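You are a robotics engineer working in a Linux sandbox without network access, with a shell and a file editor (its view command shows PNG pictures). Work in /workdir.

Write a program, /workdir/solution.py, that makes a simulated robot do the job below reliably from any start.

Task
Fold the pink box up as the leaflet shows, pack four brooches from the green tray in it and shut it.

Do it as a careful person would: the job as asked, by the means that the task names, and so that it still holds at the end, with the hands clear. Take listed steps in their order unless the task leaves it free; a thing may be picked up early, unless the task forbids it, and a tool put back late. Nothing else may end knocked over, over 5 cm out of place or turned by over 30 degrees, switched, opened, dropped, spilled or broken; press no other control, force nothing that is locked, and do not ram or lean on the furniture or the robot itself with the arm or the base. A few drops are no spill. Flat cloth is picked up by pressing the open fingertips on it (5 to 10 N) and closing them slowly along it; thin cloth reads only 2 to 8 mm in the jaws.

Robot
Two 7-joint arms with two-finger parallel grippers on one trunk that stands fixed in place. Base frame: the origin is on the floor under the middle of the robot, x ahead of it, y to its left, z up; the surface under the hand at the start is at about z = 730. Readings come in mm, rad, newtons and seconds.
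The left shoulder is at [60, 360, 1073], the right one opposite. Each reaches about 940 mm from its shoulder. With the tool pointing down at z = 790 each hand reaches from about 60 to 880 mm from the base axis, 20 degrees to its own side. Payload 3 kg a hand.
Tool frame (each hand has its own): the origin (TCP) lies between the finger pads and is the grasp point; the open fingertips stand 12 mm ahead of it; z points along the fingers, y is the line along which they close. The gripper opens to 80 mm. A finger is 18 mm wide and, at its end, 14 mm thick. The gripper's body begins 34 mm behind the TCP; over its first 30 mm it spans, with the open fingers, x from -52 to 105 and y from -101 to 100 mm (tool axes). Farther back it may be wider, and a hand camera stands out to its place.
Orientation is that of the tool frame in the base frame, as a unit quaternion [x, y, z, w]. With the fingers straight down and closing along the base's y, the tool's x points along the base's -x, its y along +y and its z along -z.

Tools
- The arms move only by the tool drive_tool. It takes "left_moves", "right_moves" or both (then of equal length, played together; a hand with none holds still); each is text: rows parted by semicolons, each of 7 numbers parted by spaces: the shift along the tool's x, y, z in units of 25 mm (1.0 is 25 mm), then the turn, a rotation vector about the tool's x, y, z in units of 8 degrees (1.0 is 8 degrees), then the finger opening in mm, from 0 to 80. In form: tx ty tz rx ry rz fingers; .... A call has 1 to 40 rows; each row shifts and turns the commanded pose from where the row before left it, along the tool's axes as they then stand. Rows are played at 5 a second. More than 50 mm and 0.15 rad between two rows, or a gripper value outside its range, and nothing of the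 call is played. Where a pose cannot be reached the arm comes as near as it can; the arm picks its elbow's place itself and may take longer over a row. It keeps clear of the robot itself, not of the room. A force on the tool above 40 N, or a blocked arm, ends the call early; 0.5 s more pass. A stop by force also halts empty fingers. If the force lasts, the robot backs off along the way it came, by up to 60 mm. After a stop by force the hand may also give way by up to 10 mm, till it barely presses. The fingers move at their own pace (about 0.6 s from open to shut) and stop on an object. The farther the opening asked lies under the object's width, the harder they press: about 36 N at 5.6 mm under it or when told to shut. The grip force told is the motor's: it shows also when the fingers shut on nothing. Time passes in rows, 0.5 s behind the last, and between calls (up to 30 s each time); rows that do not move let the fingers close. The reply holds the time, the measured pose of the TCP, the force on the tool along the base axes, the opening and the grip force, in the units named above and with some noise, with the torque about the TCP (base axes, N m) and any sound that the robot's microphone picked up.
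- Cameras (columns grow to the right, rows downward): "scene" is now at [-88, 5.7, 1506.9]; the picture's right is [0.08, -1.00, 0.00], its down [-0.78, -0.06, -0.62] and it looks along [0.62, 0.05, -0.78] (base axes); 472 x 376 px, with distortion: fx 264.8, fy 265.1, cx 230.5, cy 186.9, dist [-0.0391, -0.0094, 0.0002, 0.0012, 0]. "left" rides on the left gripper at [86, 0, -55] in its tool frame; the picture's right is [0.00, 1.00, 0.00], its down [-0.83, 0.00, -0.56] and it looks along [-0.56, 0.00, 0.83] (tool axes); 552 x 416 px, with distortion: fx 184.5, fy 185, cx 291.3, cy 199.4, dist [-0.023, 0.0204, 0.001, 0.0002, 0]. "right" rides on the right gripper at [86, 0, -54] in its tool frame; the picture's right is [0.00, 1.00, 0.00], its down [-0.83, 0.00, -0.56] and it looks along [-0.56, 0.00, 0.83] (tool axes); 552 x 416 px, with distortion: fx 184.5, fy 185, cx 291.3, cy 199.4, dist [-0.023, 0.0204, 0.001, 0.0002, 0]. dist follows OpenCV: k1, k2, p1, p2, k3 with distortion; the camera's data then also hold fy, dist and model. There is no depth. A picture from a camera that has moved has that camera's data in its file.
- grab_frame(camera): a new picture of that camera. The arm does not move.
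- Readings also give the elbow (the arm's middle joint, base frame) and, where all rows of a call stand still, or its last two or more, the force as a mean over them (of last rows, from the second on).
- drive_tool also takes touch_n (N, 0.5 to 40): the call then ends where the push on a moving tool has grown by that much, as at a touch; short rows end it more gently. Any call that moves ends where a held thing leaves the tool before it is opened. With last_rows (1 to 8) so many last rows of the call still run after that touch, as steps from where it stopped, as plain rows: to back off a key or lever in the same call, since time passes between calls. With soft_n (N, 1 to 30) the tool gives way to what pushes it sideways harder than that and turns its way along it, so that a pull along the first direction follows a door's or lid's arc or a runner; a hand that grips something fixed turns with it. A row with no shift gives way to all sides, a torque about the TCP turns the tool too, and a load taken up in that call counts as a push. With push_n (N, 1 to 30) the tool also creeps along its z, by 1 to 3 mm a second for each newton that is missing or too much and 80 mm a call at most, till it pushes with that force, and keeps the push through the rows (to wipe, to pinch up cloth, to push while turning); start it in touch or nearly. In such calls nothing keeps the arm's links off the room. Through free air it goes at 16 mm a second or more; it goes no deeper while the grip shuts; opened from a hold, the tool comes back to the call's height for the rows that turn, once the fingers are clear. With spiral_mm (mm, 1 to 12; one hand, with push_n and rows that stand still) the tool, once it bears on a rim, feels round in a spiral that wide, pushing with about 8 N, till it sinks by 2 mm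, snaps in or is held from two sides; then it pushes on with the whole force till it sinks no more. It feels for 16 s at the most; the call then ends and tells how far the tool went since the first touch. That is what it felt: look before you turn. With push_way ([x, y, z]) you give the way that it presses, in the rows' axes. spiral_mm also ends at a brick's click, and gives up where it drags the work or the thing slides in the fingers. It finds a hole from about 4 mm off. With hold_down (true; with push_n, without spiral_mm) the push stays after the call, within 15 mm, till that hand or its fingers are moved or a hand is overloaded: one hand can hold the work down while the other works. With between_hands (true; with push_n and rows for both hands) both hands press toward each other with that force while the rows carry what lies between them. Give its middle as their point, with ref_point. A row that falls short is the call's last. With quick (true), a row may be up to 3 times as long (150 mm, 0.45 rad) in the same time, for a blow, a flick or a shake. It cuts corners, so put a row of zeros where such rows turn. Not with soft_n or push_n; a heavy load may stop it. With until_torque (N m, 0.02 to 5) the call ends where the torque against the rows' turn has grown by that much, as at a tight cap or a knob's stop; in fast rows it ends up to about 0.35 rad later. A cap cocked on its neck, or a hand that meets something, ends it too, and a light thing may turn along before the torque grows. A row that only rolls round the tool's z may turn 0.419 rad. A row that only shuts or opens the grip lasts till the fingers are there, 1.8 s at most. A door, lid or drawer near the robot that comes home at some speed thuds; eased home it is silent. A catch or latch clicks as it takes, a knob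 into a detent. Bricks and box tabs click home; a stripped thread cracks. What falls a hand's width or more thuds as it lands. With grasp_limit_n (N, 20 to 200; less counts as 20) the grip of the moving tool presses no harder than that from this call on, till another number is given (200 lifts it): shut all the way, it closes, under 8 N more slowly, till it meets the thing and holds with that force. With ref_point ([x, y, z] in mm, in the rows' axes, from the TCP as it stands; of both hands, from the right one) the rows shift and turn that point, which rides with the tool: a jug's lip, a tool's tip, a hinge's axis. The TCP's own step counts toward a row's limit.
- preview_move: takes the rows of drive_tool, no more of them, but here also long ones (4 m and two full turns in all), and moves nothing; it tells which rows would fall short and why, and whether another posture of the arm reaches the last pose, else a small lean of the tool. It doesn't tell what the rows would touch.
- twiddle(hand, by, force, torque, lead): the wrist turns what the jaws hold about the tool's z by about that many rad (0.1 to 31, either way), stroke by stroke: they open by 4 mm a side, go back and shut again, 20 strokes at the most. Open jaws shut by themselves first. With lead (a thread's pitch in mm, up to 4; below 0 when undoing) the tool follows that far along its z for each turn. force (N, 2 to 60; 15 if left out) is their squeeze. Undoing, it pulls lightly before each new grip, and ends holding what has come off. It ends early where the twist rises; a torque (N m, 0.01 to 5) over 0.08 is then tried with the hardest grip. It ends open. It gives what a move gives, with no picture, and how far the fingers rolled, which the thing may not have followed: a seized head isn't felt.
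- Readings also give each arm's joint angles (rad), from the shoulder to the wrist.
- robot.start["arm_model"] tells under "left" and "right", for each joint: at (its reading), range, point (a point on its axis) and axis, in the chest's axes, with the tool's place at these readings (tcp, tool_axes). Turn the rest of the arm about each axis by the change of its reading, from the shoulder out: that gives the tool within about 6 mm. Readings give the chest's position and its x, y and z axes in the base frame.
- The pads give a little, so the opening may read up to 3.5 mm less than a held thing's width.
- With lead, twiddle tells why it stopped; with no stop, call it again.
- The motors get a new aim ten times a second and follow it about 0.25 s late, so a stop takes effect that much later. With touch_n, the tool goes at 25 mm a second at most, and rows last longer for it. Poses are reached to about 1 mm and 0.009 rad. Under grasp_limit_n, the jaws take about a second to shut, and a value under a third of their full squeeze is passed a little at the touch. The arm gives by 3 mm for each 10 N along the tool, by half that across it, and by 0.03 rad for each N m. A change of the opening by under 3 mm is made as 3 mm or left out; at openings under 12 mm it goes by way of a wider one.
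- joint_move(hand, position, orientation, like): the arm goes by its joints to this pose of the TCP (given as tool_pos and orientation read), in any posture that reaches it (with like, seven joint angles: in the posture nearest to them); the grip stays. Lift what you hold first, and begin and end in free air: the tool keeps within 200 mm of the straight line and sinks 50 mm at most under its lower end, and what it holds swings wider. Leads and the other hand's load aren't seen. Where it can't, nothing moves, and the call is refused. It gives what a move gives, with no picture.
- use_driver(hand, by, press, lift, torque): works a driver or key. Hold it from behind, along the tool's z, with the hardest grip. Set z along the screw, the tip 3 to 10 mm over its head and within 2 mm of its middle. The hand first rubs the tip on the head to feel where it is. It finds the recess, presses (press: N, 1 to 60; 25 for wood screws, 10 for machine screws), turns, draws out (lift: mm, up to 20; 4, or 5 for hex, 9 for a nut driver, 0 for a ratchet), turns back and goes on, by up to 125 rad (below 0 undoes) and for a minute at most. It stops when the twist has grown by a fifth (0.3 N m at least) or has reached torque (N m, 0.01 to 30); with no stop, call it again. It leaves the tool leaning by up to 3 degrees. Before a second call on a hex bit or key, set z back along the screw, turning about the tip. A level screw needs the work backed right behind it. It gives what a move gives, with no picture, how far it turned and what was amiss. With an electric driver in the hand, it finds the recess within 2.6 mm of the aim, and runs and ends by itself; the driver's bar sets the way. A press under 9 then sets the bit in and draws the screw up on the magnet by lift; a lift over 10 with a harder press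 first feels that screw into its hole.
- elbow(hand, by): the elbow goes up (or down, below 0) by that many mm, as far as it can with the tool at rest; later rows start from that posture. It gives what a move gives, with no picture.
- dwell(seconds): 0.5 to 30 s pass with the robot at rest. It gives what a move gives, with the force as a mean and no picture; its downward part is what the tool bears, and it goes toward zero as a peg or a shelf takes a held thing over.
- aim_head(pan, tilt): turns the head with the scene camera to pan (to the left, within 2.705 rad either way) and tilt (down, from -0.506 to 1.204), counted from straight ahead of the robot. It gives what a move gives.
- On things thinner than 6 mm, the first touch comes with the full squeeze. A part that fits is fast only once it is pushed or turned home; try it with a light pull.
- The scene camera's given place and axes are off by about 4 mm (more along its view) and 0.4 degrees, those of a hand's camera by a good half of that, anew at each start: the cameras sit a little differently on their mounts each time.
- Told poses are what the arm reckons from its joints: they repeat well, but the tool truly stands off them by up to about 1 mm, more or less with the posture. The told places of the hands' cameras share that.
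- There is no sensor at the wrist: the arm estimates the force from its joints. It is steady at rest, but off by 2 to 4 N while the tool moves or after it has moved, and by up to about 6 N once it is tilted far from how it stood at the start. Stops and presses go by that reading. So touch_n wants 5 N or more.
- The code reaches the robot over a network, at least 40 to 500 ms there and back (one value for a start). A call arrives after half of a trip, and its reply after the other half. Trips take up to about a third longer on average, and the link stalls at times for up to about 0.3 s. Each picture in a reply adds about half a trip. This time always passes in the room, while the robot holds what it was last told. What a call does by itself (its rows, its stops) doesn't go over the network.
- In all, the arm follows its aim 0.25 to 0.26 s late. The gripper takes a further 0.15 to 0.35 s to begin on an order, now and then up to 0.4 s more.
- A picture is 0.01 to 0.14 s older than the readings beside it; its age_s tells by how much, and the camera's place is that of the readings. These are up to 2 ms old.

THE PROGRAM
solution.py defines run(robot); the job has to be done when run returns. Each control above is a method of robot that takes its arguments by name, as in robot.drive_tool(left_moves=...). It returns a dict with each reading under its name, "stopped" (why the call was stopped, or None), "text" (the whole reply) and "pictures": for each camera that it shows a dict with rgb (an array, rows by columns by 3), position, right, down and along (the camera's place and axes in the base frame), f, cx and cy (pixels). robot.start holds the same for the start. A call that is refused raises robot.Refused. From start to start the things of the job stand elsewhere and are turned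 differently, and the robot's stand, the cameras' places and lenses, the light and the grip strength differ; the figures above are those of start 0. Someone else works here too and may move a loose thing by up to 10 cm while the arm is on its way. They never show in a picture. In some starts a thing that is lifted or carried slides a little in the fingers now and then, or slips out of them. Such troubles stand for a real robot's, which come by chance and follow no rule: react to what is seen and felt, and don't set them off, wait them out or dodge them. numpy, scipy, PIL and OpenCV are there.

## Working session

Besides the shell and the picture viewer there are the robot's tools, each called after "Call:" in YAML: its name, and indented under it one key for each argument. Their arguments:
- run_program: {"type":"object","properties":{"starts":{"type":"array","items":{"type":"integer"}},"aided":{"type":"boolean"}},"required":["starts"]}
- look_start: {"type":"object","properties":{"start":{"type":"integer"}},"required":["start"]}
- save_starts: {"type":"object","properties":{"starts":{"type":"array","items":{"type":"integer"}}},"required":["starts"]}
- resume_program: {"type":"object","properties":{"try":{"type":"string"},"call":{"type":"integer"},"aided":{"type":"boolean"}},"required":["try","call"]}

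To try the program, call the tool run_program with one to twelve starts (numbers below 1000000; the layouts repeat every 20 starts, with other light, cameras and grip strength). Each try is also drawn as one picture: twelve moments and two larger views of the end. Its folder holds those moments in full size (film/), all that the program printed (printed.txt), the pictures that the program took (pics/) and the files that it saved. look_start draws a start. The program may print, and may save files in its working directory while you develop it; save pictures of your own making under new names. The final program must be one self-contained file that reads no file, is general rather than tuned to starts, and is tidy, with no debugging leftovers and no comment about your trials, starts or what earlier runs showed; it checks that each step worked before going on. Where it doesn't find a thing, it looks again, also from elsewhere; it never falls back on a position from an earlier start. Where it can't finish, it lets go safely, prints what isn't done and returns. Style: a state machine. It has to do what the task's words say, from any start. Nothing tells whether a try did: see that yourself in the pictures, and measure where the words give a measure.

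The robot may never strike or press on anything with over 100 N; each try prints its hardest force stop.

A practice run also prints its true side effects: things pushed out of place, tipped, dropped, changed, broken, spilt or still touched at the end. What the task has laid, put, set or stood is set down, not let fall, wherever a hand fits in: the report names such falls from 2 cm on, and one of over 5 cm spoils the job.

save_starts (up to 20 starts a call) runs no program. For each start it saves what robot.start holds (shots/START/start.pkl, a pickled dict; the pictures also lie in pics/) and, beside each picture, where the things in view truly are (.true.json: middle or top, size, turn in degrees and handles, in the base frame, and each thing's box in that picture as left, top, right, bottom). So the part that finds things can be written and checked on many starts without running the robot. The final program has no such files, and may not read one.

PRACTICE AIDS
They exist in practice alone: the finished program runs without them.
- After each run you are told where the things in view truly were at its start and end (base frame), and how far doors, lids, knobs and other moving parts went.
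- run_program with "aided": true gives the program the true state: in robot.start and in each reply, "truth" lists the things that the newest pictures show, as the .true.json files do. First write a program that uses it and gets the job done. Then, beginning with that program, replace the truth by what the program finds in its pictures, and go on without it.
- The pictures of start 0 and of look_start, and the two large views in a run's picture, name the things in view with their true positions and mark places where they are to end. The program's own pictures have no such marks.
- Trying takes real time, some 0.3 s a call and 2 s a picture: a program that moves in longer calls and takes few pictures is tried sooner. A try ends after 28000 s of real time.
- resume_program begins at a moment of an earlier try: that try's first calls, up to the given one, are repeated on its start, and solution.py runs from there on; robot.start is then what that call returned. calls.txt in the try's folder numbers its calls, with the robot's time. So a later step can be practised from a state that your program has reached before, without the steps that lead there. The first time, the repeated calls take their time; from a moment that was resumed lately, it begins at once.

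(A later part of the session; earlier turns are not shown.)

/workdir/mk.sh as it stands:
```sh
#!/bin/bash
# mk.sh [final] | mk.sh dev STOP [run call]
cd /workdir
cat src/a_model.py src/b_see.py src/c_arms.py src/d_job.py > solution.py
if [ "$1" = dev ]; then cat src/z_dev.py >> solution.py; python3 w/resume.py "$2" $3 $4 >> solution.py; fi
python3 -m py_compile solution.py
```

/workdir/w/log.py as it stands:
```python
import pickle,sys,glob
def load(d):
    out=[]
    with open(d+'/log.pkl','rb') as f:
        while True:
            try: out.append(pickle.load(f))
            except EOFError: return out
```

```bash
cd /workdir; cat src/b_see.py
```

```text
# --------------------------------------------------------------- perception

def colour_logs(rgb):
    """Red and blue against green as logarithms, which shade and exposure leave alone."""
    logs = np.log(cv2.GaussianBlur(rgb.astype(np.float32), (0, 0), 0.6) + 4)
    return np.dstack([logs[..., 0] - logs[..., 1], logs[..., 2] - logs[..., 1]])


class Camera:
    """What is learnt of a camera: the table's colour in it, and how it sits on its mount."""

    def __init__(self, name, shot, over_table):
        self.name, self.mount, self.wood = name, np.zeros(6), vec(0.21, -0.31)
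        grid = over_table[0] + np.arange(-100, 150, 4), over_table[1] + np.arange(-400, 400, 4)
        view = View(self, shot)
        logs = view.from_above(colour_logs(shot['rgb']), *grid, 0)[view.from_above(view.clear, *grid, 0) > 0.9]
        for radius in (0.2, 0.15, 0.1, 0.06, 0.06):
            near = np.linalg.norm(logs - self.wood, axis=1) < radius
            if near.any():
                self.wood = np.median(logs[near], axis=0)


class View:
    """One picture, as maps of how pink, wooden, purple and green each pixel is."""

    FINGER_SLOPE = 0.245

    def __init__(self, camera, shot):
        self.camera, self.shot = camera, shot
        self.axes = np.array([shot['right'], shot['down'], shot['along']], float)
        red, blue = np.moveaxis(colour_logs(shot['rgb']) - camera.wood.astype(np.float32), 2, 0)
        self.purple = np.clip((blue - 0.55) / 0.25, 0, 1) * (red > -0.05)
        self.pink = np.clip((red + 0.55 * blue) / 0.34, 0, 1.2)
        self.wood = (np.hypot(red / 0.1, blue / 0.15) < 1).astype(np.float32)
        self.green = ((red < -0.33) & (blue < 0.03)).astype(np.float32)
        self.clear = np.ones_like(self.pink)
        if camera.name != 'scene':
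            self.clear[int(shot['cy'] + self.FINGER_SLOPE * shot['f']):] = 0
        self.evidence = self.clear * (1.5 * np.minimum(self.pink, 1) - 0.5 - 0.5 * self.wood)

    def placed(self, mount=None):
        mount = self.camera.mount if mount is None else mount
        return self.shot['position'] + mount[:3] @ self.axes, turn_about(mount[3:], 1) @ self.axes

    @property
    def eye(self):
        return self.placed()[0]

    def project(self, points, mount=None):
        eye, axes = self.placed(mount)
        local = (points - eye) @ axes.T
        x, y = np.moveaxis(local[..., :2] / np.maximum(local[..., 2:], 5), -1, 0)
        k1, k2, p1, p2, k3 = self.shot['dist']
        r2 = np.minimum(x * x + y * y, 4)
        gain = 1 + r2 * (k1 + r2 * (k2 + r2 * k3))
        x, y = (x * gain + 2 * p1 * x * y + p2 * (r2 + 2 * x * x),
                y * gain + 2 * p2 * x * y + p1 * (r2 + 2 * y * y))
        return np.stack([self.shot['f'] * x + self.shot['cx'], self.shot['fy'] * y + self.shot['cy']], -1)

    def from_above(self, layer, xs, ys, height):
        """A map of this picture resampled on a level grid; rows follow xs, columns ys."""
        x, y = np.meshgrid(xs, ys, indexing='ij')
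        return sample(layer, self.project(np.dstack([x, y, np.full(x.shape, TABLE + height)])))

    def near(self, box):
        """The pixels that look at the table round the box."""
        rows, columns = np.indices(self.pink.shape)
        rays = np.dstack([(columns - self.shot['cx']) / self.shot['f'], (rows - self.shot['cy']) / self.shot['fy'],
                          np.ones(rows.shape)]) @ self.axes
        u, v, _ = np.moveaxis(box.to_box(self.eye + rays * (TABLE - self.eye[2]) / np.minimum(rays[..., 2:], -1e-3)), 2, 0)
        return (np.abs(u) < 180) & (np.abs(v - 60) < 300)

    def silhouette(self, box):
        return paint(self.pink.shape, [self.project(face) for face in box.faces(self.eye)])

    def support(self, box):
        return float((self.silhouette(box) * self.evidence).sum())


def sample(layer, pixels):
    pixels = pixels.astype(np.float32)
    return cv2.remap(layer, pixels[..., 0], pixels[..., 1], cv2.INTER_LINEAR)


def paint(shape, polygons):
    mask = np.zeros(shape, np.uint8)
    for polygon in polygons:
        cv2.fillPoly(mask, [np.round(np.clip(polygon, -1e4, 1e4) * 16).astype(np.int32)], 1, shift=4)
    return mask.astype(np.float32)


def search_box(view, box, reach, turns):
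    """Slide and turn the box over the table until its silhouette covers the most pink."""
    cell, half, eye = 4.0, 90, view.eye
    span = np.arange(-half - reach // cell, half + reach // cell + 1) * cell
    evidence = view.from_above(view.evidence, box['x'] + span, box['y'] + span, CARD)
    found = []
    for turn in turns:
        turned = box.changed({'yaw': box['yaw'] + turn})
        shadows = [eye + (face - eye) * (TABLE + CARD - eye[2]) / np.minimum(face[:, 2:] - eye[2], -1)
                   for face in turned.faces(eye)]
        shape = paint((2 * half + 1,) * 2, [(s - box.origin)[:, 1::-1] / cell + half for s in shadows])
        _, score, _, (column, row) = cv2.minMaxLoc(cv2.matchTemplate(evidence, shape, cv2.TM_CCORR))
        found.append((score, {'x': box['x'] + span[row + half], 'y': box['y'] + span[column + half],
                              'yaw': turned['yaw']}))
    return box.changed(max(found, key=lambda item: item[0])[1])


def scan_folds(views, box, names):
    """Try each of these folds through its whole range; where the views can't tell, keep it."""
    for name in names:
        if name == ROLLED[0]:
            trials = [dict(zip(ROLLED, angle * vec(*shares))) for angle in range(0, 91, 10)
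                      for shares in ((1, 1, 1), (1, 1, 0.2), (1, 0.3, 0.2))]
        elif name not in ROLLED:
            trials = [{name: angle} for angle in range(-50 if 'ear' in name else 0, 111, 5)]
        else:
            continue
        box = max(map(box.changed, [{}, *trials]), key=lambda trial: sum(view.support(trial) for view in views)
                  - 0.7 * abs(trial[name] - box[name]))
    return box


def rim_pixels(view, box, mount=None):
    """The middle of each piece of rim in the picture, and its outward normal."""
    middles, normals = [], []
    for face in box.faces(view.eye):
        start = view.project(face, mount)
        end = np.roll(start, -1, 0)
        sense = np.sign(np.sum(start[:, 0] * end[:, 1] - start[:, 1] * end[:, 0]))
        middles.append((start + end) / 2)
        normals.append(sense * (end - start)[:, ::-1] * (1, -1))
    normals = np.vstack(normals)
    return np.vstack(middles), normals / (np.linalg.norm(normals, axis=1, keepdims=True) + 1e-9)


def match_edges(view, box, reach):
    """For the rim pieces on the silhouette: index, normal, and the pink edge's place and offset."""
    middles, normals = rim_pixels(view, box)
    probes = middles[:, None] + normals[:, None] * vec(-3, 2.5, 5)[:, None]
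    covered, clear = sample(view.silhouette(box), probes), sample(view.clear, probes)
    index = np.flatnonzero((covered[:, 0] > 0.9) & (covered[:, 1:].max(1) < 0.1) & (clear.min(1) > 0.9))
    middles, normals = middles[index], normals[index]
    if not len(index):
        return index, normals, np.zeros(0), np.zeros(0)
    steps = np.arange(-reach - 3, reach + 3.1, 0.5, dtype=np.float32)
    lines = middles[:, None] + normals[:, None] * steps[:, None]
    kernel = np.float32([[1, 2, 2, 1, 0, -1, -2, -2, -1]]) / 6
    drop = cv2.filter2D(sample(view.pink, lines), -1, kernel) * (sample(view.clear, lines) > 0.9)
    best = 5 + np.argmax((drop * (1 - 0.3 * (steps / reach) ** 2))[:, 5:-5], axis=1)
    before, peak, after = (drop[np.arange(len(index)), best + k] for k in (-1, 0, 1))
    offsets = steps[best] + np.clip(0.25 * (after - before) / (2 * peak - before - after + 1e-6), -0.5, 0.5)
    offsets[peak < 0.3] = 100
    return index, normals, np.sum(middles * normals, 1) + offsets, offsets


def fit_box(views, box, folds, cameras=(), reaches=(12, 8, 5, 3, 3)):
    """Fit the box's place, its folds (name: leeway) and these cameras' mounts to the pink edges."""
    keys = ['x', 'y', 'yaw', *folds]
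    spread = vec(20, 20, 5, *folds.values(), *[2, 2, 2, 0.3, 0.3, 0.3] * len(cameras))
    prior = vec(*[box[key] for key in keys], *np.zeros(6 * len(cameras)))

    def unpack(values):
        return box.changed(dict(zip(keys, values))), dict(zip(cameras, values[len(keys):].reshape(-1, 6)))

    def errors(values, matches):
        trial, mounts = unpack(values)
        return np.concatenate([np.sum(rim_pixels(view, trial, mounts.get(view.camera))[0][index] * normals, 1) - edge
                               for view, (index, normals, edge, _) in zip(views, matches)])

    values = prior.copy()
    for reach in (*reaches, None):
        fitted, mounts = unpack(values)
        for camera, mount in mounts.items():
            camera.mount = mount
        if reach is None:
            return fitted
        matches = [match_edges(view, fitted, reach) for view in views]
        error = errors(values, matches)
        slopes = np.stack([(errors(values + 0.01 * nudge, matches) - error) / 0.01 for nudge in np.diag(spread)], 1)
        step = np.zeros(len(values))
        for scale in (reach, reach / 2, reach / 4):
            weighted = slopes.T / (1 + ((error + slopes @ step) / scale) ** 2) ** 2
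            step = np.linalg.solve(weighted @ slopes + np.eye(len(step)), (prior - values) / spread - weighted @ error)
        values = values + step * spread


def agreement(views, box):
    """The share of the box's silhouette that has a pink edge right on it."""
    offsets = np.concatenate([match_edges(view, box, 3)[3] for view in views])
    return np.sum(np.abs(offsets) < 1.5) / max(len(offsets), 20)


def misfit(view, box, slack=3):
    """Mean width of bare table inside the box's silhouette and of pink just outside it, beyond a slack in pixels."""
    shape = view.silhouette(box)
    core, near, far = cv2.erode(shape, disc(slack)), cv2.dilate(shape, disc(slack)), cv2.dilate(shape, disc(slack + 12))
    wrong = core * view.wood + (far - near) * (view.pink > 0.7) * (view.purple < 0.5) * view.near(box)
    return (wrong * view.clear).sum() / max(((near - core) * view.clear).sum() / (2 * slack), 100)


def disc(radius):
    return cv2.getStructuringElement(cv2.MORPH_ELLIPSE, (2 * radius + 1,) * 2)


def find_table_edge(view):
    """The x at which the table top begins."""
    xs, ys = np.arange(150, 900, 2), np.arange(-200, 500, 4)
    top = np.uint8(view.from_above(np.maximum(view.wood, view.pink), xs, ys, 0) > 0.5)
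    return float(np.median(xs[cv2.erode(top, np.ones((30, 1), np.uint8), anchor=(0, 0)).argmax(0)]))


def find_tray(view):
    """The points (x, y) that the green tray covers; none where it is not in sight."""
    xs, ys = np.arange(250, 1000, 4), np.arange(-700, 700, 4)
    green = np.uint8(view.from_above(view.green, xs, ys, 7) > 0.5)
    green = cv2.morphologyEx(cv2.morphologyEx(green, cv2.MORPH_OPEN, disc(1)), cv2.MORPH_CLOSE, disc(6))
    count, labels, stats, _ = cv2.connectedComponentsWithStats(green)
    if count < 2 or stats[1:, cv2.CC_STAT_AREA].max() < 300:
        return np.zeros((0, 2))
    rows, columns = np.nonzero(labels == 1 + stats[1:, cv2.CC_STAT_AREA].argmax())
    return np.stack([xs[rows], ys[columns]], 1).astype(float)


BROOCH_RADIUS, BLOSSOM_RADIUS, BLOSSOM_HEIGHT = 18.5, 16.0, 19.5


def find_brooches(view, around, reach):
    """The places of the purple things of a brooch's size within reach of a point, the nearest first."""
    cell = 1.5
    xs, ys = (np.arange(middle - reach, middle + reach, cell) for middle in around[:2])
    purple = view.from_above(view.purple * view.clear, xs, ys, BLOSSOM_HEIGHT)
    cover, wide = (cv2.filter2D(purple, -1, np.float32(shape) / shape.sum())
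                   for shape in (disc(round(BLOSSOM_RADIUS / cell)), disc(round(55 / cell))))
    cover[wide > 0.6] = 0
    found = []
    while cover.max() > 0.45:
        row, column = np.unravel_index(cover.argmax(), cover.shape)
        place = vec(xs[row], ys[column], TABLE)
        for _ in range(6):
            distance = np.hypot(*np.meshgrid(xs - place[0], ys - place[1], indexing='ij'))
            weight = purple * (distance < BROOCH_RADIUS) + 1e-9
            place[:2] = weight.sum(1) @ xs / weight.sum(), weight.sum(0) @ ys / weight.sum()
        found.append(place)
        cover[row, column] = cover[distance < 1.6 * BROOCH_RADIUS] = 0
    return sorted(found, key=lambda place: np.linalg.norm(place[:2] - around[:2]))
```

```bash
cd /workdir; sed -n 1,380p src/d_job.py
```

```text
# ------------------------------------------------------------------ the job

BROOCHES = 4
HEAD_AIMS = ((0.3, 0.9), (-0.15, 0.9), (0.1, 0.9), (0.1, 1.1))
Crease = namedtuple('Crease', 'name depth outward lifter pusher')


class Job:
    """A state machine: each state does one step, and 'assess' looks at the result and picks the next."""

    TRIES = 5

    def __init__(self, robot):
        self.robot, self.arms = robot, Arms(robot)
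        over_table = (self.arms.aim['left'].position + self.arms.aim['right'].position) / 2
        self.cameras = {name: Camera(name, shot, over_table) for name, shot in robot.start['pictures'].items()}
        self.box = self.tray = self.table_edge = None
        self.calibrated = False
        self.touched, self.packed = [], []
        self.tries = Counter()

    def run(self):
        state = (self.survey,)
        while state:
            self.tries[state] += state[0] != self.assess
            if self.tries[state] > self.TRIES:
                return self.give_up()
            try:
                state = state[0](*state[1:])
            except Setback as setback:
                print(f'{state[0].__name__}: {setback}')
                self.let_go()
                state = (self.survey if state[0] in (self.survey, self.calibrate, self.assess) else self.assess,)

    def let_go(self):
        """Set down what is carried, open the jaws and raise both hands."""
        arms = self.arms
        try:
            if self.holds_brooch():
                aim = arms.aim['right']
                arms.move(right=[lifted(aim, TABLE + 19 - aim.position[2])], step=4, touch_n=8, may_stop=True)
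            for hand in HANDS.values():
                if arms.aim[hand].opening < 30 and arms.opening(hand) > 1:
                    arms.grip(hand, arms.opening(hand) + 20, may_stop=True)
            arms.move(**{hand: [lifted(aim, max(0, TABLE + 200 - aim.position[2]))]
                         for hand, aim in arms.aim.items()}, step=15, may_stop=True)
        except Setback as setback:
            print(f'let_go: {setback}')

    def give_up(self):
        self.let_go()
        steps = (('the box is not folded up', self.box and self.locked() and self.box['back wall'] > 15),
                 (f'only {len(self.packed)} of {BROOCHES} brooches are packed', len(self.packed) >= BROOCHES),
                 ('the lid is not shut', self.box and self.shut()))
        print('Not done:', '; '.join(what for what, done in steps if not done))

    # ---- looking

    def view(self, name):
        return View(self.cameras[name], self.robot.grab_frame(camera=name)['pictures'][name])

    def survey(self):
        """Find the box, the tray and the table's edge in the head's picture; look elsewhere if that failed."""
        attempt = self.tries[self.survey,]
        if attempt > 1:
            self.arms.move(**{hand: [Pose(vec(520, side * 430, TABLE + 300), DOWN, 80)] for side, hand in HANDS.items()})
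            pan, tilt = HEAD_AIMS[attempt % len(HEAD_AIMS)]
            self.robot.aim_head(pan=pan, tilt=tilt)
        view = self.view('scene')
        table_edge, tray = find_table_edge(view), find_tray(view)
        guess = self.box or Box({'x': table_edge + 200, 'y': 0, 'yaw': 0})
        box = fit_box([view], search_box(view, guess, 400, range(-180, 180, 4)), {}, reaches=(4, 3, 3))
        if agreement([view], box) < 0.5 or not len(tray):
            raise Setback('the box or the tray is not in sight')
        self.table_edge, self.tray, self.box = table_edge, tray, box
        return (self.assess if self.calibrated else self.calibrate,)

    def parked(self, axes=across(-1, 20)):
        return self.box.tool((-20, -200, 160), axes)

    def make_way(self):
        self.arms.move(left=[self.box.tool((0, 300, 210), across(1, 0))])

    def overview(self):
        """Both hands' pictures of the box, the left one from above the part being worked on."""
        at_lid = self.locked() and self.box['back wall'] < 15
        above = self.box.tool((0, 160 if at_lid else 50, 210), across(1, 0))
        self.arms.move(right=[self.parked()])
        self.arms.move(left=[above])
        return [self.view('left'), self.view('right')]

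    def fit(self, views, box):
        leeway = {name: 10 if name in self.touched else 1.5 for name in PANELS
                  if name in self.touched or abs(box[name]) > 3}
        box = fit_box(views, box, {name: 1 for name in leeway}, reaches=(12, 6))
        box = fit_box(views, scan_folds(views, box, self.touched), leeway, reaches=(8, 5, 3, 3))
        return box.changed({name: self.box[name] for name in PANELS if name not in self.touched})

    def locate(self):
        """Fit the box and the folds that were worked on to new pictures; failing that, all its folds."""
        for _ in range(3):
            views = self.overview()
            box = self.fit(views, self.box)
            for _ in range(2):
                if misfit(views[0], box) > 1:
                    box = self.fit(views, search_box(views[0], box, 130, range(-30, 31, 3)))
            if misfit(views[0], box) > 1 or agreement(views[:1], box) < 0.4:
                self.touched = list(PANELS)
                continue
            self.box, moved = box, np.linalg.norm(box.origin - self.box.origin)
            if moved < 40:
                self.touched = []
                return views
        raise Setback('the box is not where it was')

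    def confirm(self, hand='left'):
        """A last look before the touch: someone may have moved the box."""
        if misfit(self.view(hand), self.box, 7) > 1:
            raise Setback('the box has been moved')

    def calibrate(self):
        """Learn how the hands' cameras sit, from pictures of the flat blank taken from opposite sides."""
        cameras, views = [self.cameras[hand] for hand in HANDS.values()], []
        self.make_way()
        for pose in (self.box.tool((-10, -50, 190), DOWN), self.parked()):
            self.arms.move(right=[pose])
            views.append(self.view('right'))
        for point, axes in (((0, 70, 210), across(-1, 0)), ((-10, 70, 210), DOWN), ((0, 50, 210), across(1, 0))):
            self.arms.move(left=[self.box.tool(point, axes)])
            views.append(self.view('left'))
        box = search_box(views[-1], self.box, 130, range(-30, 31, 3))
        box = fit_box(views, box, {}, cameras, reaches=(18, 12, 8, 5, 3, 3))
        if min(agreement([view], box) for view in views) < 0.7:
            for camera in cameras:
                camera.mount = np.zeros(6)
            raise Setback('the pictures of the blank disagree')
        self.box, self.calibrated = box, True
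        return self.decide()

    # ---- deciding

    def locked(self):
        return self.box['front wall'] > 80

    def shut(self):
        return self.box['back wall'] > 80 and self.box['lid'] > 80

    def assess(self):
        views = self.locate()
        if self.locked() and self.box['lid'] < 30:
            self.packed = self.brooches_inside(views[0])
        return self.decide()

    def decide(self):
        """The first step that is not done yet."""
        box = self.box
        if box['back wall'] < 15 and not self.well_placed():
            return (self.slide_box if self.locked() else self.slide_blank,)
        if not self.locked():
            for side in SIDES:
                if box[side_name(side)] < 62:
                    return self.fold_side, side
            for side in SIDES:
                for end in (-1, 1):
                    if box[ear_name(side, end)] < 50:
                        return self.fold_ear, side, end
            return (self.lock_front,)
        if self.arms.clicks < 2 and not self.tries[self.press_tabs, -1]:
            return self.press_tabs, -1
        if box['back wall'] < 15:
            for side in SIDES:
                if box[wing_name(side)] < 82:
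                    return self.fold_wing, side
            if box['flap'] < 55:
                return (self.fold_flap,)
            return (self.raise_back_wall,)
        if len(self.packed) < BROOCHES:
            return self.fetch_brooch, len(self.packed)
        if not self.shut():
            return (self.shut_lid,)
        print('The box is folded, packed and shut.')
        return None

    def expect(self, folds):
        self.touched += [name for name in folds if name not in self.touched]
        self.box = self.box.changed(folds)

    # ---- placing the box

    def work_place(self):
        """Square to the table's near edge, where both hands reach it, and clear of the tray."""
        x = self.table_edge + 100
        least, room = (90, 110) if self.locked() else (160, 240)
        in_the_way = self.tray[self.tray[:, 0] < x + 160, 1]
        return self.box.changed({'x': x, 'y': max([least, *in_the_way + room]), 'yaw': 0})

    def well_placed(self):
        slack = 2 if self.box[side_name(1)] > 5 and not self.locked() or self.box[wing_name(1)] > 5 else 1
        shift = np.abs(self.work_place().origin - self.box.origin)
        return shift[0] < 12 * slack and shift[1] < 20 * slack and abs(self.box['yaw']) < 4 * slack

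    def way_to_work_place(self):
        """The box's places on the way there, in short steps; it moves toward the tray last."""
        goal, places = self.work_place(), [self.box]
        for target in (goal.changed({'y': max(self.box['y'], goal['y'])}), goal):
            start = places[-1]
            count = int(np.linalg.norm(target.origin - start.origin) / 20 + abs(target['yaw'] - start['yaw']) / 5)
            places += [start.changed({key: start[key] + share * (target[key] - start[key]) for key in ('x', 'y', 'yaw')})
                       for share in np.linspace(0, 1, count + 2)[1:]]
        return places

    def slide_blank(self):
        """Press on both ends of the blank and draw it to its work place."""
        arms, places = self.arms, self.way_to_work_place()

        def touch(boxes, z, deeper=(0, 0)):
            return {HANDS[end]: [box.tool((0, v, z - more), across(end, 24), (9, 0, 12)) for box in boxes]
                    for end, v, more in zip(HANDS, (190, -150), deeper)}

        arms.move(**touch(places[:1], 70))
        self.confirm()
        arms.move(**touch(places[:1], 11), step=20)
        arms.settle('left', 'right')
        arms.move(**touch(places[:1], -1), step=3)
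        deeper = [np.clip(4 - arms.force(hand)[2] / 5 - arms.lag(hand)[2] / 2, -2, 3) for hand in HANDS.values()]
        arms.move(**touch(places, -1, deeper), may_stop=True)
        self.box = min(places, key=lambda box: sum(np.linalg.norm(poses[0].position - arms.aim[hand].position)
                                                   for hand, poses in touch([box], 0).items()))
        arms.move(**{hand: [lifted(aim, 95)] for hand, aim in arms.aim.items()}, step=20)
        return (self.assess,)

    def hold_front(self, box, opening, up=0, tip=0):
        """The right hand's pose astride the locked front wall, with the box tipped up about that wall's foot."""
        turned = turn_about((1, 0, 0), tip)
        return box.tool(vec(0, -73, 0) + turned @ vec(0, 5, 34 + up), turned @ DOWN, (0, 0, 0), opening)

    def slide_box(self):
        """Take the box by its front wall and draw it to its work place."""
        arms, places = self.arms, self.way_to_work_place()
        self.make_way()
        arms.move(right=[self.hold_front(self.box, 30, 90), self.hold_front(self.box, 30, 60)])
        self.confirm('right')
        arms.settle('right')
        arms.move(right=[self.hold_front(self.box, 30)], step=20)
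        self.pinch_wall('right')
        arms.move(right=[self.hold_front(box, 0) for box in places])
        self.box = places[-1]
        arms.grip('right', 30)
        arms.move(right=[self.hold_front(self.box, 30, 70)], step=20)
        return (self.assess,)

    # ---- creasing a panel

    def skim_height(self, crease):
        """Touch the card beside the hinge, to learn at what aim the fingertip just clears the table."""
        arms, at = self.arms, crease.lifter
        arms.move(left=[at(-14, 10)], step=30)
        arms.settle('left')
        arms.move(left=[at(-14, 0)], step=2)
        skim = arms.lag('left')[2] - CARD + 1
        arms.move(left=[at(-14, 8), at(crease.depth + 9, 8)], step=12)
        return skim

    def lift_edge(self, crease, skim):
        """Feel for a flat panel's free edge, and lift it on the fingertip until the fold has set."""
        arms, depth, at = self.arms, crease.depth, crease.lifter
        z = skim - arms.lag('left')[2]
        arms.move(left=[at(depth + 9, z + 2), at(depth + 7, z)], step=1.5)
        free_lag, free_force, push = arms.lag('left'), arms.force('left'), 0
        for out in np.arange(depth + 5, depth - 13, -2):
            if push < 3:
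                z -= 0.6 * np.clip(z + arms.lag('left')[2] - skim, -1, 1)
            arms.move(left=[at(out, z)], step=2)
            push = (arms.force('left') - free_force + 4.5 * (arms.lag('left') - free_lag)) @ crease.outward / 2
            if push > 7:
                break
        else:
            raise Setback(f'the edge of the {crease.name} was not felt')
        give = arms.lag('left') @ crease.outward
        hinge = out + give - depth
        arms.move(left=[at(*on_panel(hinge, depth - np.interp(angle, [0, 12, 56], [3.5, 4.5, 5]), angle, z))
                        for angle in (0, 2, *range(6, 57, 5))])
        arms.move(left=[at(*on_panel(hinge, depth + 9, 50)), at(hinge + depth + 18, 30)], step=8)
        return hinge - 1

    def crease(self, crease, holder, press, finish):
        """Fold a panel up and past its place, for it springs back, while the right hand holds the card down."""
        arms, depth, at = self.arms, crease.depth, crease.pusher
        flat = self.box[crease.name] < 18
        arms.move(left=[crease.lifter(-14, 80) if flat else at(depth + 18, 80)],
                  right=[self.parked(self.box.axes.T @ holder.axes)])
        self.confirm()
        self.touched.append(crease.name)
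        skim = self.skim_height(crease) if flat else None
        arms.move(right=[lifted(holder, 100), lifted(holder, 50), lifted(holder, 25), lifted(holder, 8)])
        arms.settle('right')
        arms.move(right=[lifted(holder, -press)], step=3)
        hinge = self.lift_edge(crease, skim) if flat else 0
        arms.move(left=[at(hinge + depth + out, z) for out, z in ((18, 24), (11, 12), (8, 4), (0, 4))], step=8)
        arms.move(left=[at(*on_panel(hinge, depth - 1.5, angle, -12)) for angle in range(24, 73, 6)])
        finish(hinge)
        arms.move(right=[lifted(holder, 10), lifted(holder, 100)], step=25)

    def sideways(self, name, side, hinge, depth, lift_at, push_at):
        box = self.box

        def finger(v):
            return lambda out, z: box.tool((side * (hinge + out), v, z), across(1, 24), (9, -14 * side, 12))

        return Crease(name, depth, box.axes[:, 0] * side, finger(lift_at), finger(push_at))

    def fold_side(self, side):
        crease = self.sideways(side_name(side), side, SIDE_HINGE, SIDE_HEIGHT, 25, 55)
        holder = self.box.tool((-28 * side, -55, CARD), along(-1, 22), (0, -14, 12))

        def finish(hinge):
            arc = [crease.pusher(*on_panel(hinge, np.interp(angle, [90, 140], [37, 42]), angle))
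                   for angle in range(80, 151, 5)]
            self.arms.move(left=arc + arc[-1:])
            self.arms.move(left=[*arc[-3::-2], crease.pusher(hinge + 25, 45), crease.pusher(hinge + 25, 90)], step=12)

        self.crease(crease, holder, 12, finish)
        self.expect({crease.name: 79, **{ear_name(side, end): -10 for end in ENDS}})
        return (self.assess,)

    def lid_holder(self, side=1):
        return self.box.tool((-12 * side, 150, CARD), across(-1, 24), (8, 0, 12))

    def fold_wing(self, side):
        crease = self.sideways(wing_name(side), side, WING_HINGE, WING_DEPTH, 216, 216)
        depth, z = WING_DEPTH, 0.66 * WING_DEPTH

        def finish(hinge):
            for step, points in ((5, [(0, z), (-depth / 2, z), (-depth - 3, z - 3)]),
                                 (3, [(-depth - 3, 6)]),
                                 (10, [(-depth - 3, z), (-depth / 2, depth), (0, depth + 12), (0, 90)])):
                self.arms.move(left=[crease.pusher(hinge + out, up) for out, up in points], step=step)

        self.crease(crease, self.lid_holder(side), 10.5, finish)
        self.expect({crease.name: 90})
        return (self.assess,)

    def fold_flap(self):
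        """The flap is left a little open, so that it will bear on the front wall and keep the lid shut."""
        box, z = self.box, 0.66 * FLAP_DEPTH

        def lifter(out, z):
            return box.tool((40, FLAP_HINGE + out, z), DOWN, (0, -14, 12))

        def pusher(out, z):
            return box.tool((40, FLAP_HINGE + out, z), across(1, np.interp(out, [-30, 0], [24, 0])), (-9, 0, 12))

        def finish(hinge):
            self.arms.move(left=[pusher(hinge - 26.9, z)], step=3)
            self.arms.move(left=[pusher(hinge + FLAP_DEPTH, z), pusher(hinge + FLAP_DEPTH, 90)], step=10)

        self.crease(Crease('flap', FLAP_DEPTH, box.axes[:, 1], lifter, pusher), self.lid_holder(), 10.5, finish)
        self.expect({'flap': 70})
        return (self.assess,)

    # ---- ears and front wall

    def pinch_wall(self, hand):
        if not 0.3 < self.arms.grip(hand, 0) < 12:
            raise Setback('the wall is not between the jaws')

    def fold_ear(self, side, end):
        """One hand holds the side wall; the other sweeps the ear inward, its free finger outside the wall."""
        arms, box, sweeper, holder = self.arms, self.box, HANDS[end], HANDS[-end]

        def hold(z, opening):
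            return box.tool((side * SIDE_HINGE, -end * 38, z), across(-end, 20), (0, 0, 0), opening)

        def finger(u, v, z, opening):
            return box.tool((side * u, end * v, z), across(end, 20), (0, -side * end * (opening / 2 + 7), 12), opening)

        def sweep(angle, z=16):
            inward, outward = 40 * way(angle)[::-1]
            return finger(SIDE_HINGE - inward, EAR_HINGE + outward, z, np.interp(angle, [-20, 20, 90], [14, 20, 56]))
```

```bash
cd /workdir; sed -n 381,720p src/d_job.py; cat src/z_dev.py; cat w/resume.py
```

```text
        above = {sweeper: sweep(-80, 90), holder: hold(95, 30)}
        arms.move(left=[above['left']])
        arms.move(right=[above['right']])
        self.confirm()
        self.touched.append(ear_name(side, end))
        arms.settle('left', 'right')
        arms.move(**{sweeper: [sweep(-80)], holder: [hold(34, 30)]}, step=20)
        self.pinch_wall(holder)
        arms.one(sweeper, [sweep(angle) for angle in range(-70, 131, 10)])
        if end == 1:
            arms.one(sweeper, [finger(70, 42, 16, 6)] * 3, step=5)
            arms.one(sweeper, [sweep(130)] * 3, step=20)
        arms.one(sweeper, [*map(sweep, (120, 105, 90, 75, 60)), sweep(60, 90)], step=20)
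        arms.one(holder, [hold(34, 30)] * 3 + [hold(95, 30)], step=15)
        self.expect({ear_name(side, end): 90 if end == 1 else 74})
        return (self.assess,)

    def lock_front(self):
        """Raise the front wall against the ears, roll the inner wall over them and press its tabs home."""
        self.arms.clicks = 0
        if self.box['wall top'] + self.box['inner wall'] < 80:
            self.raise_front_wall()
        else:
            self.right_front_wall()
        self.roll_inner_wall()
        self.expect(dict.fromkeys(ROLLED, 90))
        self.box = self.box.changed({**{side_name(side): 89 for side in SIDES},
                                     **{ear_name(side, -1): 90 for side in SIDES}})
        return self.press_tabs, 1

    def rolling(self, angle):
        """One finger lays the inner wall over to this slope, while the other backs the front wall."""
        lean, normal = np.interp(angle, [-60, -10, 90], [0, 22, 25]), way(angle + 90)
        hinge = vec(-WALL_HINGE, 50.5) + 7 * way(np.clip(angle, 0, 90))
        pad = (hinge + np.interp(angle, [-60, -15], [44.5, 33]) * way(angle)
               + normal * (1.5 + 7 * abs(way(lean) @ normal)) - 7 * way(lean))
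        opening = np.clip((pad[0] + 73.5) / way(lean)[0], 40 if angle > 10 else 0, 80) if angle < 70 else 20
        return self.box.tool((TAB, *pad), along(-1, lean), (0, opening / 2, 12), opening)

    def raise_front_wall(self):
        """Tip the box by its far side, slip a finger under the front wall and swing that up."""
        arms, box = self.arms, self.box

        def hold(z, opening):
            return box.tool((82, 40, z), across(1, 22), (0, 0, 0), opening)

        def finger(v, z, lean):
            return box.tool((TAB, v, z), along(-1, lean), (0, 14, 12))

        def raising(angle):
            out, up = 103 * way(angle)
            return finger(-WALL_HINGE - out - np.interp(angle, [10, 40], [1, 0]), up - 10.5,
                          np.interp(angle, [10, 40], [5, 25]))

        arms.move(left=[hold(95, 30)], right=[finger(-195, 120, 5), finger(-195, 70, 5)])
        self.confirm()
        self.touched += ROLLED
        arms.settle('left', 'right')
        arms.move(left=[hold(34, 30)], right=[finger(-190, 15, 5)], step=20)
        self.pinch_wall('left')
        arms.move(left=[hold(54, 0)], right=[finger(-186, 4, 5)], step=5)
        arms.move(right=[raising(8)], step=3)
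        arms.move(left=[hold(z, 0) for z in np.linspace(52, 33, 8)], right=[raising(a) for a in range(9, 31, 3)])
        arms.move(right=[raising(angle) for angle in range(33, 76, 3)])
        arms.move(right=[finger(-72.5, 82, 25)], step=4)
        arms.move(right=[self.rolling(angle) for angle in range(85, -1, -5)])
        arms.move(left=[hold(34, 30)] * 3 + [hold(90, 30), box.tool((82, 150, 120), across(1, 22), opening=30)], step=25)

    def right_front_wall(self):
        """Push a front wall that is already curled over back upright, against the other hand's hold."""
        arms, box = self.arms, self.box

        def hold(z, opening):
            return box.tool((82, 40, z), across(1, 22), (0, 0, 0), opening)

        def finger(v, z):
            return box.tool((TAB, v, z), along(-1, 25), (0, -31, 12), 62)

        arms.move(left=[hold(95, 30)], right=[finger(-115, 120), finger(-115, 80)])
        self.confirm()
        self.touched += ROLLED
        arms.settle('left', 'right')
        arms.move(left=[hold(34, 30)], right=[finger(-115, 40)], step=20)
        self.pinch_wall('left')
        arms.move(right=[finger(-90, 40), finger(-73.5, 38), self.rolling(0)], step=4)
        arms.move(left=[hold(34, 30)] * 3 + [hold(90, 30), box.tool((82, 150, 120), across(1, 22), opening=30)], step=25)

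    def over_tab(self, v, z, opening, side=1):
        return self.box.tool((side * TAB, v, z), DOWN, opening=opening)

    def roll_inner_wall(self):
        """Swing the inner wall down and squeeze it against the front wall; its tabs slide over the base."""
        arms, jaws = self.arms, self.over_tab
        for first in (-5, -35):
            arc = [self.rolling(angle) for angle in range(first, first - 30, -5)]
            if not arms.move(right=arc, may_stop=True):
                arms.move(right=arc[-1:], step=5)
        for z in (15, 10, 8, 8):
            arms.move(right=[jaws(-68, z, 0)] * 4, step=3, may_stop=True)
            print('   roll opening', arms.opening('right'))
            if 7 < arms.opening('right') < 10.7:
                return arms.move(right=[jaws(-68, z, 40)] * 3 + [jaws(-68, 75, 40)], step=15)
            arms.move(right=[jaws(-62, z, 22)] * 4 + [jaws(-62, min(z, 10), 22)], step=3, may_stop=True)
        arms.grip('right', 70, may_stop=True)
        raise Setback('the inner wall did not come upright')

    def press_tabs(self, side):
        """Press on the wall's top, over one of the tabs, until both have clicked into the base."""
        arms = self.arms
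        arms.move(right=[self.over_tab(-66, 75, 0, side)] * 3 + [self.over_tab(-66, 58, 0, side)], step=20)
        for z in (42, 38):
            arms.move(right=[self.over_tab(-66, z, 0, side)], step=2)
            print('   press', arms.force('right'), arms.clicks)
            if arms.clicks >= 2:
                break
        arms.move(right=[self.over_tab(-66, z, 0, side) for z in (58, 110)], step=15)
        return (self.assess,)

    def raise_back_wall(self):
        """Tip the box by its front wall, slip a finger under the lid and swing lid and back wall up."""
        arms, box = self.arms, self.box

        def hold(tip, opening, up=0):
            return self.hold_front(box, opening, up, tip)

        def finger(v, z):
            return box.tool((100, v, z), across(1, 30), (-9, 0, 12), 80)

        def swing(angle):
            return finger(*vec(WALL_HINGE, 1.5) + np.interp(angle, [12, 60, 80], [168, 158, 150]) * way(angle))

        arms.move(left=[finger(285, 100)], right=[hold(0, 30, 90), hold(0, 30, 60)])
        self.confirm()
        self.touched += ['back wall', 'lid']
        arms.settle('left', 'right')
        arms.move(left=[finger(285, 35)], right=[hold(0, 30)], step=20)
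        self.pinch_wall('right')
        arms.move(right=[hold(tip, 0) for tip in range(2, 16, 2)])
        arms.move(left=[finger(236, 35)], step=15)
        arms.move(right=[hold(tip, 0) for tip in range(12, -1, -2)])
        arms.move(left=[swing(angle) for angle in range(16, 73, 4)])
        arms.move(left=[finger(v, z) for v, z in ((100, 120), (92, 90), (84, 65), (78, 60), (70, 58))], step=8)
        arms.move(left=[finger(100, 90), finger(160, 120), finger(230, 130), finger(250, 220)], step=15)
        arms.move(right=[hold(0, 30)] * 3 + [hold(0, 30, 70)], step=20)
        self.expect({'back wall': 36, 'lid': 0})
        return (self.assess,)

    # ---- packing

    def is_inside(self, place):
        u, v, _ = self.box.to_box(place)
        return abs(u) < SIDE_HINGE and abs(v) < WALL_HINGE

    def brooches_inside(self, view):
        return [self.box.to_box(place)[:2] for place in find_brooches(view, self.box.origin, 110)
                if self.is_inside(place)]

    def holds_brooch(self):
        return self.arms.aim['right'].opening < 10 and 17 < self.arms.opening('right') < 42

    def loose_brooches(self, view, around, reach):
        return [place for place in find_brooches(view, around, reach)
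                if not self.is_inside(place) and place[0] > self.table_edge]

    def search_brooches(self):
        """Look down on the tray, and failing that round about it, for brooches that are not in the box."""
        tray = vec(*self.tray.mean(0), TABLE)
        for over in (tray, (tray + self.box.origin) / 2, self.box.origin, tray - vec(0, 120, 0)):
            self.arms.move(right=[fingers_down(over, 190, 48)])
            for name, reach in (('right', 220), ('scene', 300)):
                places = self.loose_brooches(self.view(name), over, reach)
                if places:
                    return places
        raise Setback('no loose brooch is in sight')

    def finger_room(self, place, yaw, places):
        """How far the open fingers stay from the other brooches and from the box."""
        room = [12]
        for finger in (place + turn_about((0, 0, 1), yaw) @ vec(0, 31 * side, 0) for side in SIDES):
            room += [np.linalg.norm(other - finger) - BROOCH_RADIUS - 10 for other in places if other is not place]
            room.append(max(np.abs(self.box.to_box(finger)[:2]) - (SIDE_HINGE, WALL_HINGE)) - 22)
        return min(room)

    def fetch_brooch(self, number):
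        """Take the brooch with the most room round it, after a close look on the way."""
        arms, yaws = self.arms, (0, 30, -30, 60, 90, -60)
        self.make_way()
        places = self.search_brooches()
        place = max(places, key=lambda place: max(self.finger_room(place, yaw, places) for yaw in yaws))
        for _ in range(4):
            arms.move(right=[fingers_down(place + vec(25, 0, 0), 70, 48)])
            aimed, places = place, self.loose_brooches(self.view('right'), place, 130)
            if not places:
                break
            place = places[0]
            if np.linalg.norm(place - aimed) < 12:
                return self.grasp_brooch(place, max(yaws, key=lambda yaw: self.finger_room(place, yaw, places)), number)
        raise Setback('the brooch is not where it was')

    def grasp_brooch(self, place, yaw, number):
        arms = self.arms
        arms.settle('right')
        arms.move(right=[fingers_down(place, 62, 48, yaw), fingers_down(place, 36, 48, yaw)], step=20)
        arms.move(right=[fingers_down(place, 11, 48, yaw)], step=6)
        if arms.lag('right')[2] > 4:
            raise Setback('a finger has come down on something')
        arms.grip('right', 0)
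        arms.move(right=[fingers_down(place, 42, 0, yaw)], step=12)
        if not self.holds_brooch():
            raise Setback('the brooch is not between the jaws')
        return self.stow_brooch, number

    def free_place(self):
        """A place in the box, and the tool's axes there, with room for a brooch and both fingers."""
        sideways = [(0, 33), (0, -22)] + [(u, v) for u in (0, -24, 24) for v in range(-28, 34, 10)]
        lengthways = [(u, v) for v in (5, -8) for u in (44, -44, 22, -22)]
        places = [(vec(*at), across(-1, 0)) for at in sideways[:2]] + [(vec(*at), DOWN) for at in lengthways]
        places += [(vec(*at), across(-1, 0)) for at in sideways[2:]]

        def room(place):
            at, finger = place[0], 27 * place[1][:2, 1]
            return min([2] + [np.linalg.norm(other - spot) - BROOCH_RADIUS - size for other in self.packed
                              for spot, size in ((at, BROOCH_RADIUS), (at + finger, 10), (at - finger, 10))])

        return max(places, key=room)

    def stow_brooch(self, number, looked_again=False):
        """Carry the brooch low up to the box, lift it over the front wall and set it down inside."""
        arms, (at, axes) = self.arms, self.free_place()

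        def carry(*waypoints, step=30):
            arms.move(right=[self.box.tool(point, axes) for point in waypoints], step=step)
            if not self.holds_brooch():
                raise Setback('the brooch has slipped out')

        if self.box.to_box(arms.aim['right'].position)[1] < -140:
            carry((at[0], -125, 42), (at[0], -115, 70), (*at, 70))
        else:
            arms.move(right=[lifted(arms.aim['right'], 30)], step=15)
            carry((*at, 70))
        if misfit(self.view('right'), self.box, 7) > 1 and not looked_again:
            self.locate()
            self.make_way()
            return self.stow_brooch, number, True
        arms.settle('right')
        carry((*at, 20), step=15)
        arms.move(right=[self.box.tool((*at, 9.5), axes)], step=4)
        arms.grip('right', arms.opening('right') + 14)
        arms.move(right=[lifted(arms.aim['right'], 70)], step=20)
        return (self.assess,)

    # ---- shutting

    def shut_lid(self):
        """The left hand swings the lid over; the right one steadies the box, then tucks the flap in."""
        arms, box = self.arms, self.box
        foot = vec(WALL_HINGE, 1.5)
        hinge = foot + WALL_HEIGHT * way(89)

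        def swing(angle, radius):
            return box.tool((0, *foot + radius * way(angle)), along(1, 40), (0, -54, 12), 80)

        def push(angle):
            clear = 1.5 + max(0, 14 * way(140 - angle)[1])
            point = hinge + np.interp(angle, [95, 110, 135], [108, 98, 78]) * way(angle) + clear * way(angle - 90)
            return box.tool((6, *point), along(1, 40), (0, -40, 12), 80)

        def straddle(angle):
            back = foot + 40 * way(89) + 1.5 * way(-1)
            depth = 1.5 + (hinge - back) @ way(angle - 90)
            return box.tool((6, *back), along(1, 180 - angle + np.degrees(np.arcsin(depth / 80))), (0, 40, 12), 80)

        def steady(z, v=-68):
            return box.tool((0, v, z), across(-1, 40), (9, -47, 12), 80)

        def finger(v, z):
            return box.tool((-8, v, z), across(-1, 30), (-9, -47, 12), 80)

        def tuck(angle, fold, radius=24):
            return finger(*hinge + LID_LENGTH * way(angle) + radius * way(angle + fold) + 1.5 * way(angle + fold - 90))

        lead = box['back wall'] + box['lid'] * 0.7 - 9
        arms.move(left=[box.tool((0, 330, 210), along(1, 40), opening=80), swing(lead + 5, 215)],
                  right=[steady(140), steady(75)])
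        self.confirm('right')
        self.touched += ['back wall', 'lid']
        arms.settle('left', 'right')
        arms.move(left=[swing(lead, 168)], right=[steady(58)], step=15)
        arms.move(right=[steady(45)], step=3)
        arms.move(left=[swing(angle, np.interp(angle, [27, 60, 80], [168, 162, 160]))
                        for angle in np.arange(88, min(lead, 84), -4)[::-1]])
        arms.move(left=[push(angle) for angle in range(95, 136, 5)], step=10)
        arms.move(left=[straddle(angle) for angle in (140, 144, 148, 150)], step=4)
        arms.move(right=[steady(56), steady(66, -95), finger(-95, 100)], step=10)
        arms.move(left=[straddle(154)], right=[tuck(152, 60)], step=5)
        arms.move(right=[tuck(152, fold) for fold in range(67, 113, 5)], step=3)
        closing = range(154, 169, 2)
        arms.move(left=[straddle(angle + 2) for angle in closing],
                  right=[tuck(angle, 113, np.interp(angle, [152, 168], [26, 17])) for angle in closing])
        arms.move(right=[finger(-80, 70), finger(-140, 100)], step=8)
        arms.move(left=[straddle(angle) for angle in range(172, 186, 2)], step=2)
        end = arms.aim['left']
        arms.move(left=[end._replace(position=end.position + box.axes @ shift)
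                        for shift in (vec(0, 2, 4), vec(0, 4, 8), vec(0, 20, 70))], step=10)
        self.expect({'back wall': 90, 'lid': 92})
        self.box = self.box.changed({'flap': 88})
        return (self.assess,)


def fingers_down(place, height, opening, yaw=0):
    """The pose with the fingertips this high over a place on the table."""
    return Pose(place + vec(0, 0, height + 12), turn_about((0, 0, 1), yaw) @ DOWN, opening)


def on_panel(hinge, radius, angle, up=0):
    """Outward and upward place of a point on the underside of a panel that stands at this angle."""
    cos, sin = way(angle)
    return hinge + radius * cos + sin, 1.5 + radius * sin - 1.5 * cos + up


def run(robot):
    Job(robot).run()


# ---- development wrapper
import pickle
np.set_printoptions(precision=1, suppress=True, linewidth=220)
TRUE = {'far side': 'right side', 'near side': 'left side', 'far front ear': 'right front ear', 'far back ear': 'right back ear',
        'near front ear': 'left front ear', 'near back ear': 'left back ear', 'far wing': 'right lid wing', 'near wing': 'left lid wing',
        'flap': 'lid flap'}
short = lambda k: ''.join(w[0] for w in k.split()) if ' ' in k else k


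class Logged:
    def __init__(s, r): s.r, s.start, s.Refused, s.n, s.truth, s.job = r, r.start, r.Refused, 0, {}, None; s.note(r.start)
    def note(s, reply):
        for x in reply.get('truth') or []: s.truth[x['name'].replace('pink box ', '')] = x
        s.t = reply.get('t', getattr(s, 't', 0))
    def __getattr__(s, name):
        def call(**kw):
            reply = getattr(s.r, name)(**kw); s.n += 1; s.note(reply)
            with open('log.pkl', 'ab') as f:
                pickle.dump(({k: v for k, v in reply.items() if k != 'pictures'},
                             {'call': name, 'n': s.n, 'aim': {h: tuple(p) for h, p in s.job.arms.aim.items()}, 'box': s.job.box and s.job.box.state,
                              'touched': list(s.job.touched), 'edge': s.job.table_edge, 'tray': s.job.tray, 'packed': s.job.packed, 'mounts': {k: c.mount for k, c in s.job.cameras.items()},
                              'wood': {k: c.wood for k, c in s.job.cameras.items()}}), f)
            return reply
        return call


def run(robot):
    r = Logged(robot)
    if RESUME: robot.start['pictures'] = {}
    job = r.job = Job(r)
    if RESUME:
        for k, (wood, mount) in RESUME['cameras'].items():
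            c = job.cameras[k] = Camera.__new__(Camera); c.name, c.wood, c.mount = k, vec(*wood), vec(*mount)
        job.box = Box(RESUME['box']); job.calibrated = True; job.touched = RESUME['touched']; job.packed = []; job.arms.clicks = 2 * job.locked()
        job.table_edge = RESUME['edge']; job.tray = np.array(RESUME['tray'])
        first = [job.survey]
        job.survey = lambda: (setattr(job, 'survey', first[0]), (job.assess,))[1]
    def report(tag):
        b, T = job.box, r.truth; x = T.get('pink box'); s = '[%d t%.0f] %s' % (r.n, r.t, tag)
        if x: s += ' true %.0f %.0f y%.0f err %.1f %.1f %.1f |' % (*x['centre'][:2], x['yaw'], b['x'] - x['centre'][0], b['y'] - x['centre'][1], b['yaw'] - x['yaw'])
        else: s += ' at %.0f %.0f y%.1f |' % (b['x'], b['y'], b['yaw'])
        for k in PANELS:
            t = T.get(TRUE.get(k, k), {}).get('now', 0)
            if abs(t) > 1 or abs(b[k]) > 1: s += ' %s %.0f/%.0f' % (short(k), b[k], t)
        print(s)
    seen = []; overview = job.overview
    def overviewing():
        seen[:] = overview(); return list(seen)
    job.overview = overviewing
    decide = job.decide
    def deciding():
        state = decide()
        report('%s m%.1f a%.2f' % (state and ' '.join([state[0].__name__, *map(str, state[1:])]), misfit(seen[0], job.box) if seen else -1, agreement(seen, job.box) if seen else -1))
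        if job.packed: print('    packed', np.array(job.packed).tolist() and np.round(job.packed).tolist())
        if state and STOP and state[0].__name__ == STOP: return None
        return state
    job.decide = deciding
    try: job.run()
    except SystemExit: pass
    print({k: c.mount for k, c in job.cameras.items()}, job.table_edge)
import sys,glob; sys.path.insert(0,'/workdir/w')
from log import load
print('STOP = %r'%sys.argv[1])
if len(sys.argv)<3: print('RESUME = None')
else:
    L=load(glob.glob('/workdir/runs/%s*'%sys.argv[2])[0]); m=L[int(sys.argv[3])][1]
    import numpy as np
    if m.get('tray') is None or not len(m['tray']):
        c=[x['centre'] for a,_ in L for x in a.get('truth') or [] if x['name']=='green tray'][0]; m['tray']=np.array([(c[0]+a,c[1]+b) for a in range(-80,81,10) for b in range(-80,81,10)],float)
    print('RESUME = %r'%{'tray':m['tray'][::7].tolist(),'cameras':{k:(list(map(float,m['wood'][k])),list(map(float,m['mounts'][k]))) for k in m['wood']},'box':{k:float(v) for k,v in m['box'].items()},'touched':m['touched'],'edge':m.get('edge',0)})
```

```bash
cd /workdir; ./mk.sh dev '' && python3 w/fake.py 5 2>&1 | tail -5; python3 w/arm.py runs/057_start5 25 2>&1 | tail -15
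```

```text
    packed [[-0.0, -14.0], [-0.0, 41.0], [43.0, 11.0], [-44.0, 9.0]]
The box is folded, packed and shut.
[383 t728] None m0.0 a0.85 at 435 85 y-0.2 | fw 84/0 wt 90/0 iw 90/0 bw 91/0 lid 100/0 flap 88/0 fs 89/0 fw 89/0 fbe 89/0 ffe 90/0 ns 89/0 nw 89/0 nbe 89/0 nfe 90/0
    packed [[-0.0, -14.0], [-0.0, 41.0], [43.0, 11.0], [-44.0, 9.0]]
{'scene': array([0., 0., 0., 0., 0., 0.]), 'right': array([ 0. ,  0. ,  0.6, -0. , -0. , -0. ]), 'left': array([ 0.7,  0. ,  1.2, -0.1,  0.1,  0.1])} 338.0
```

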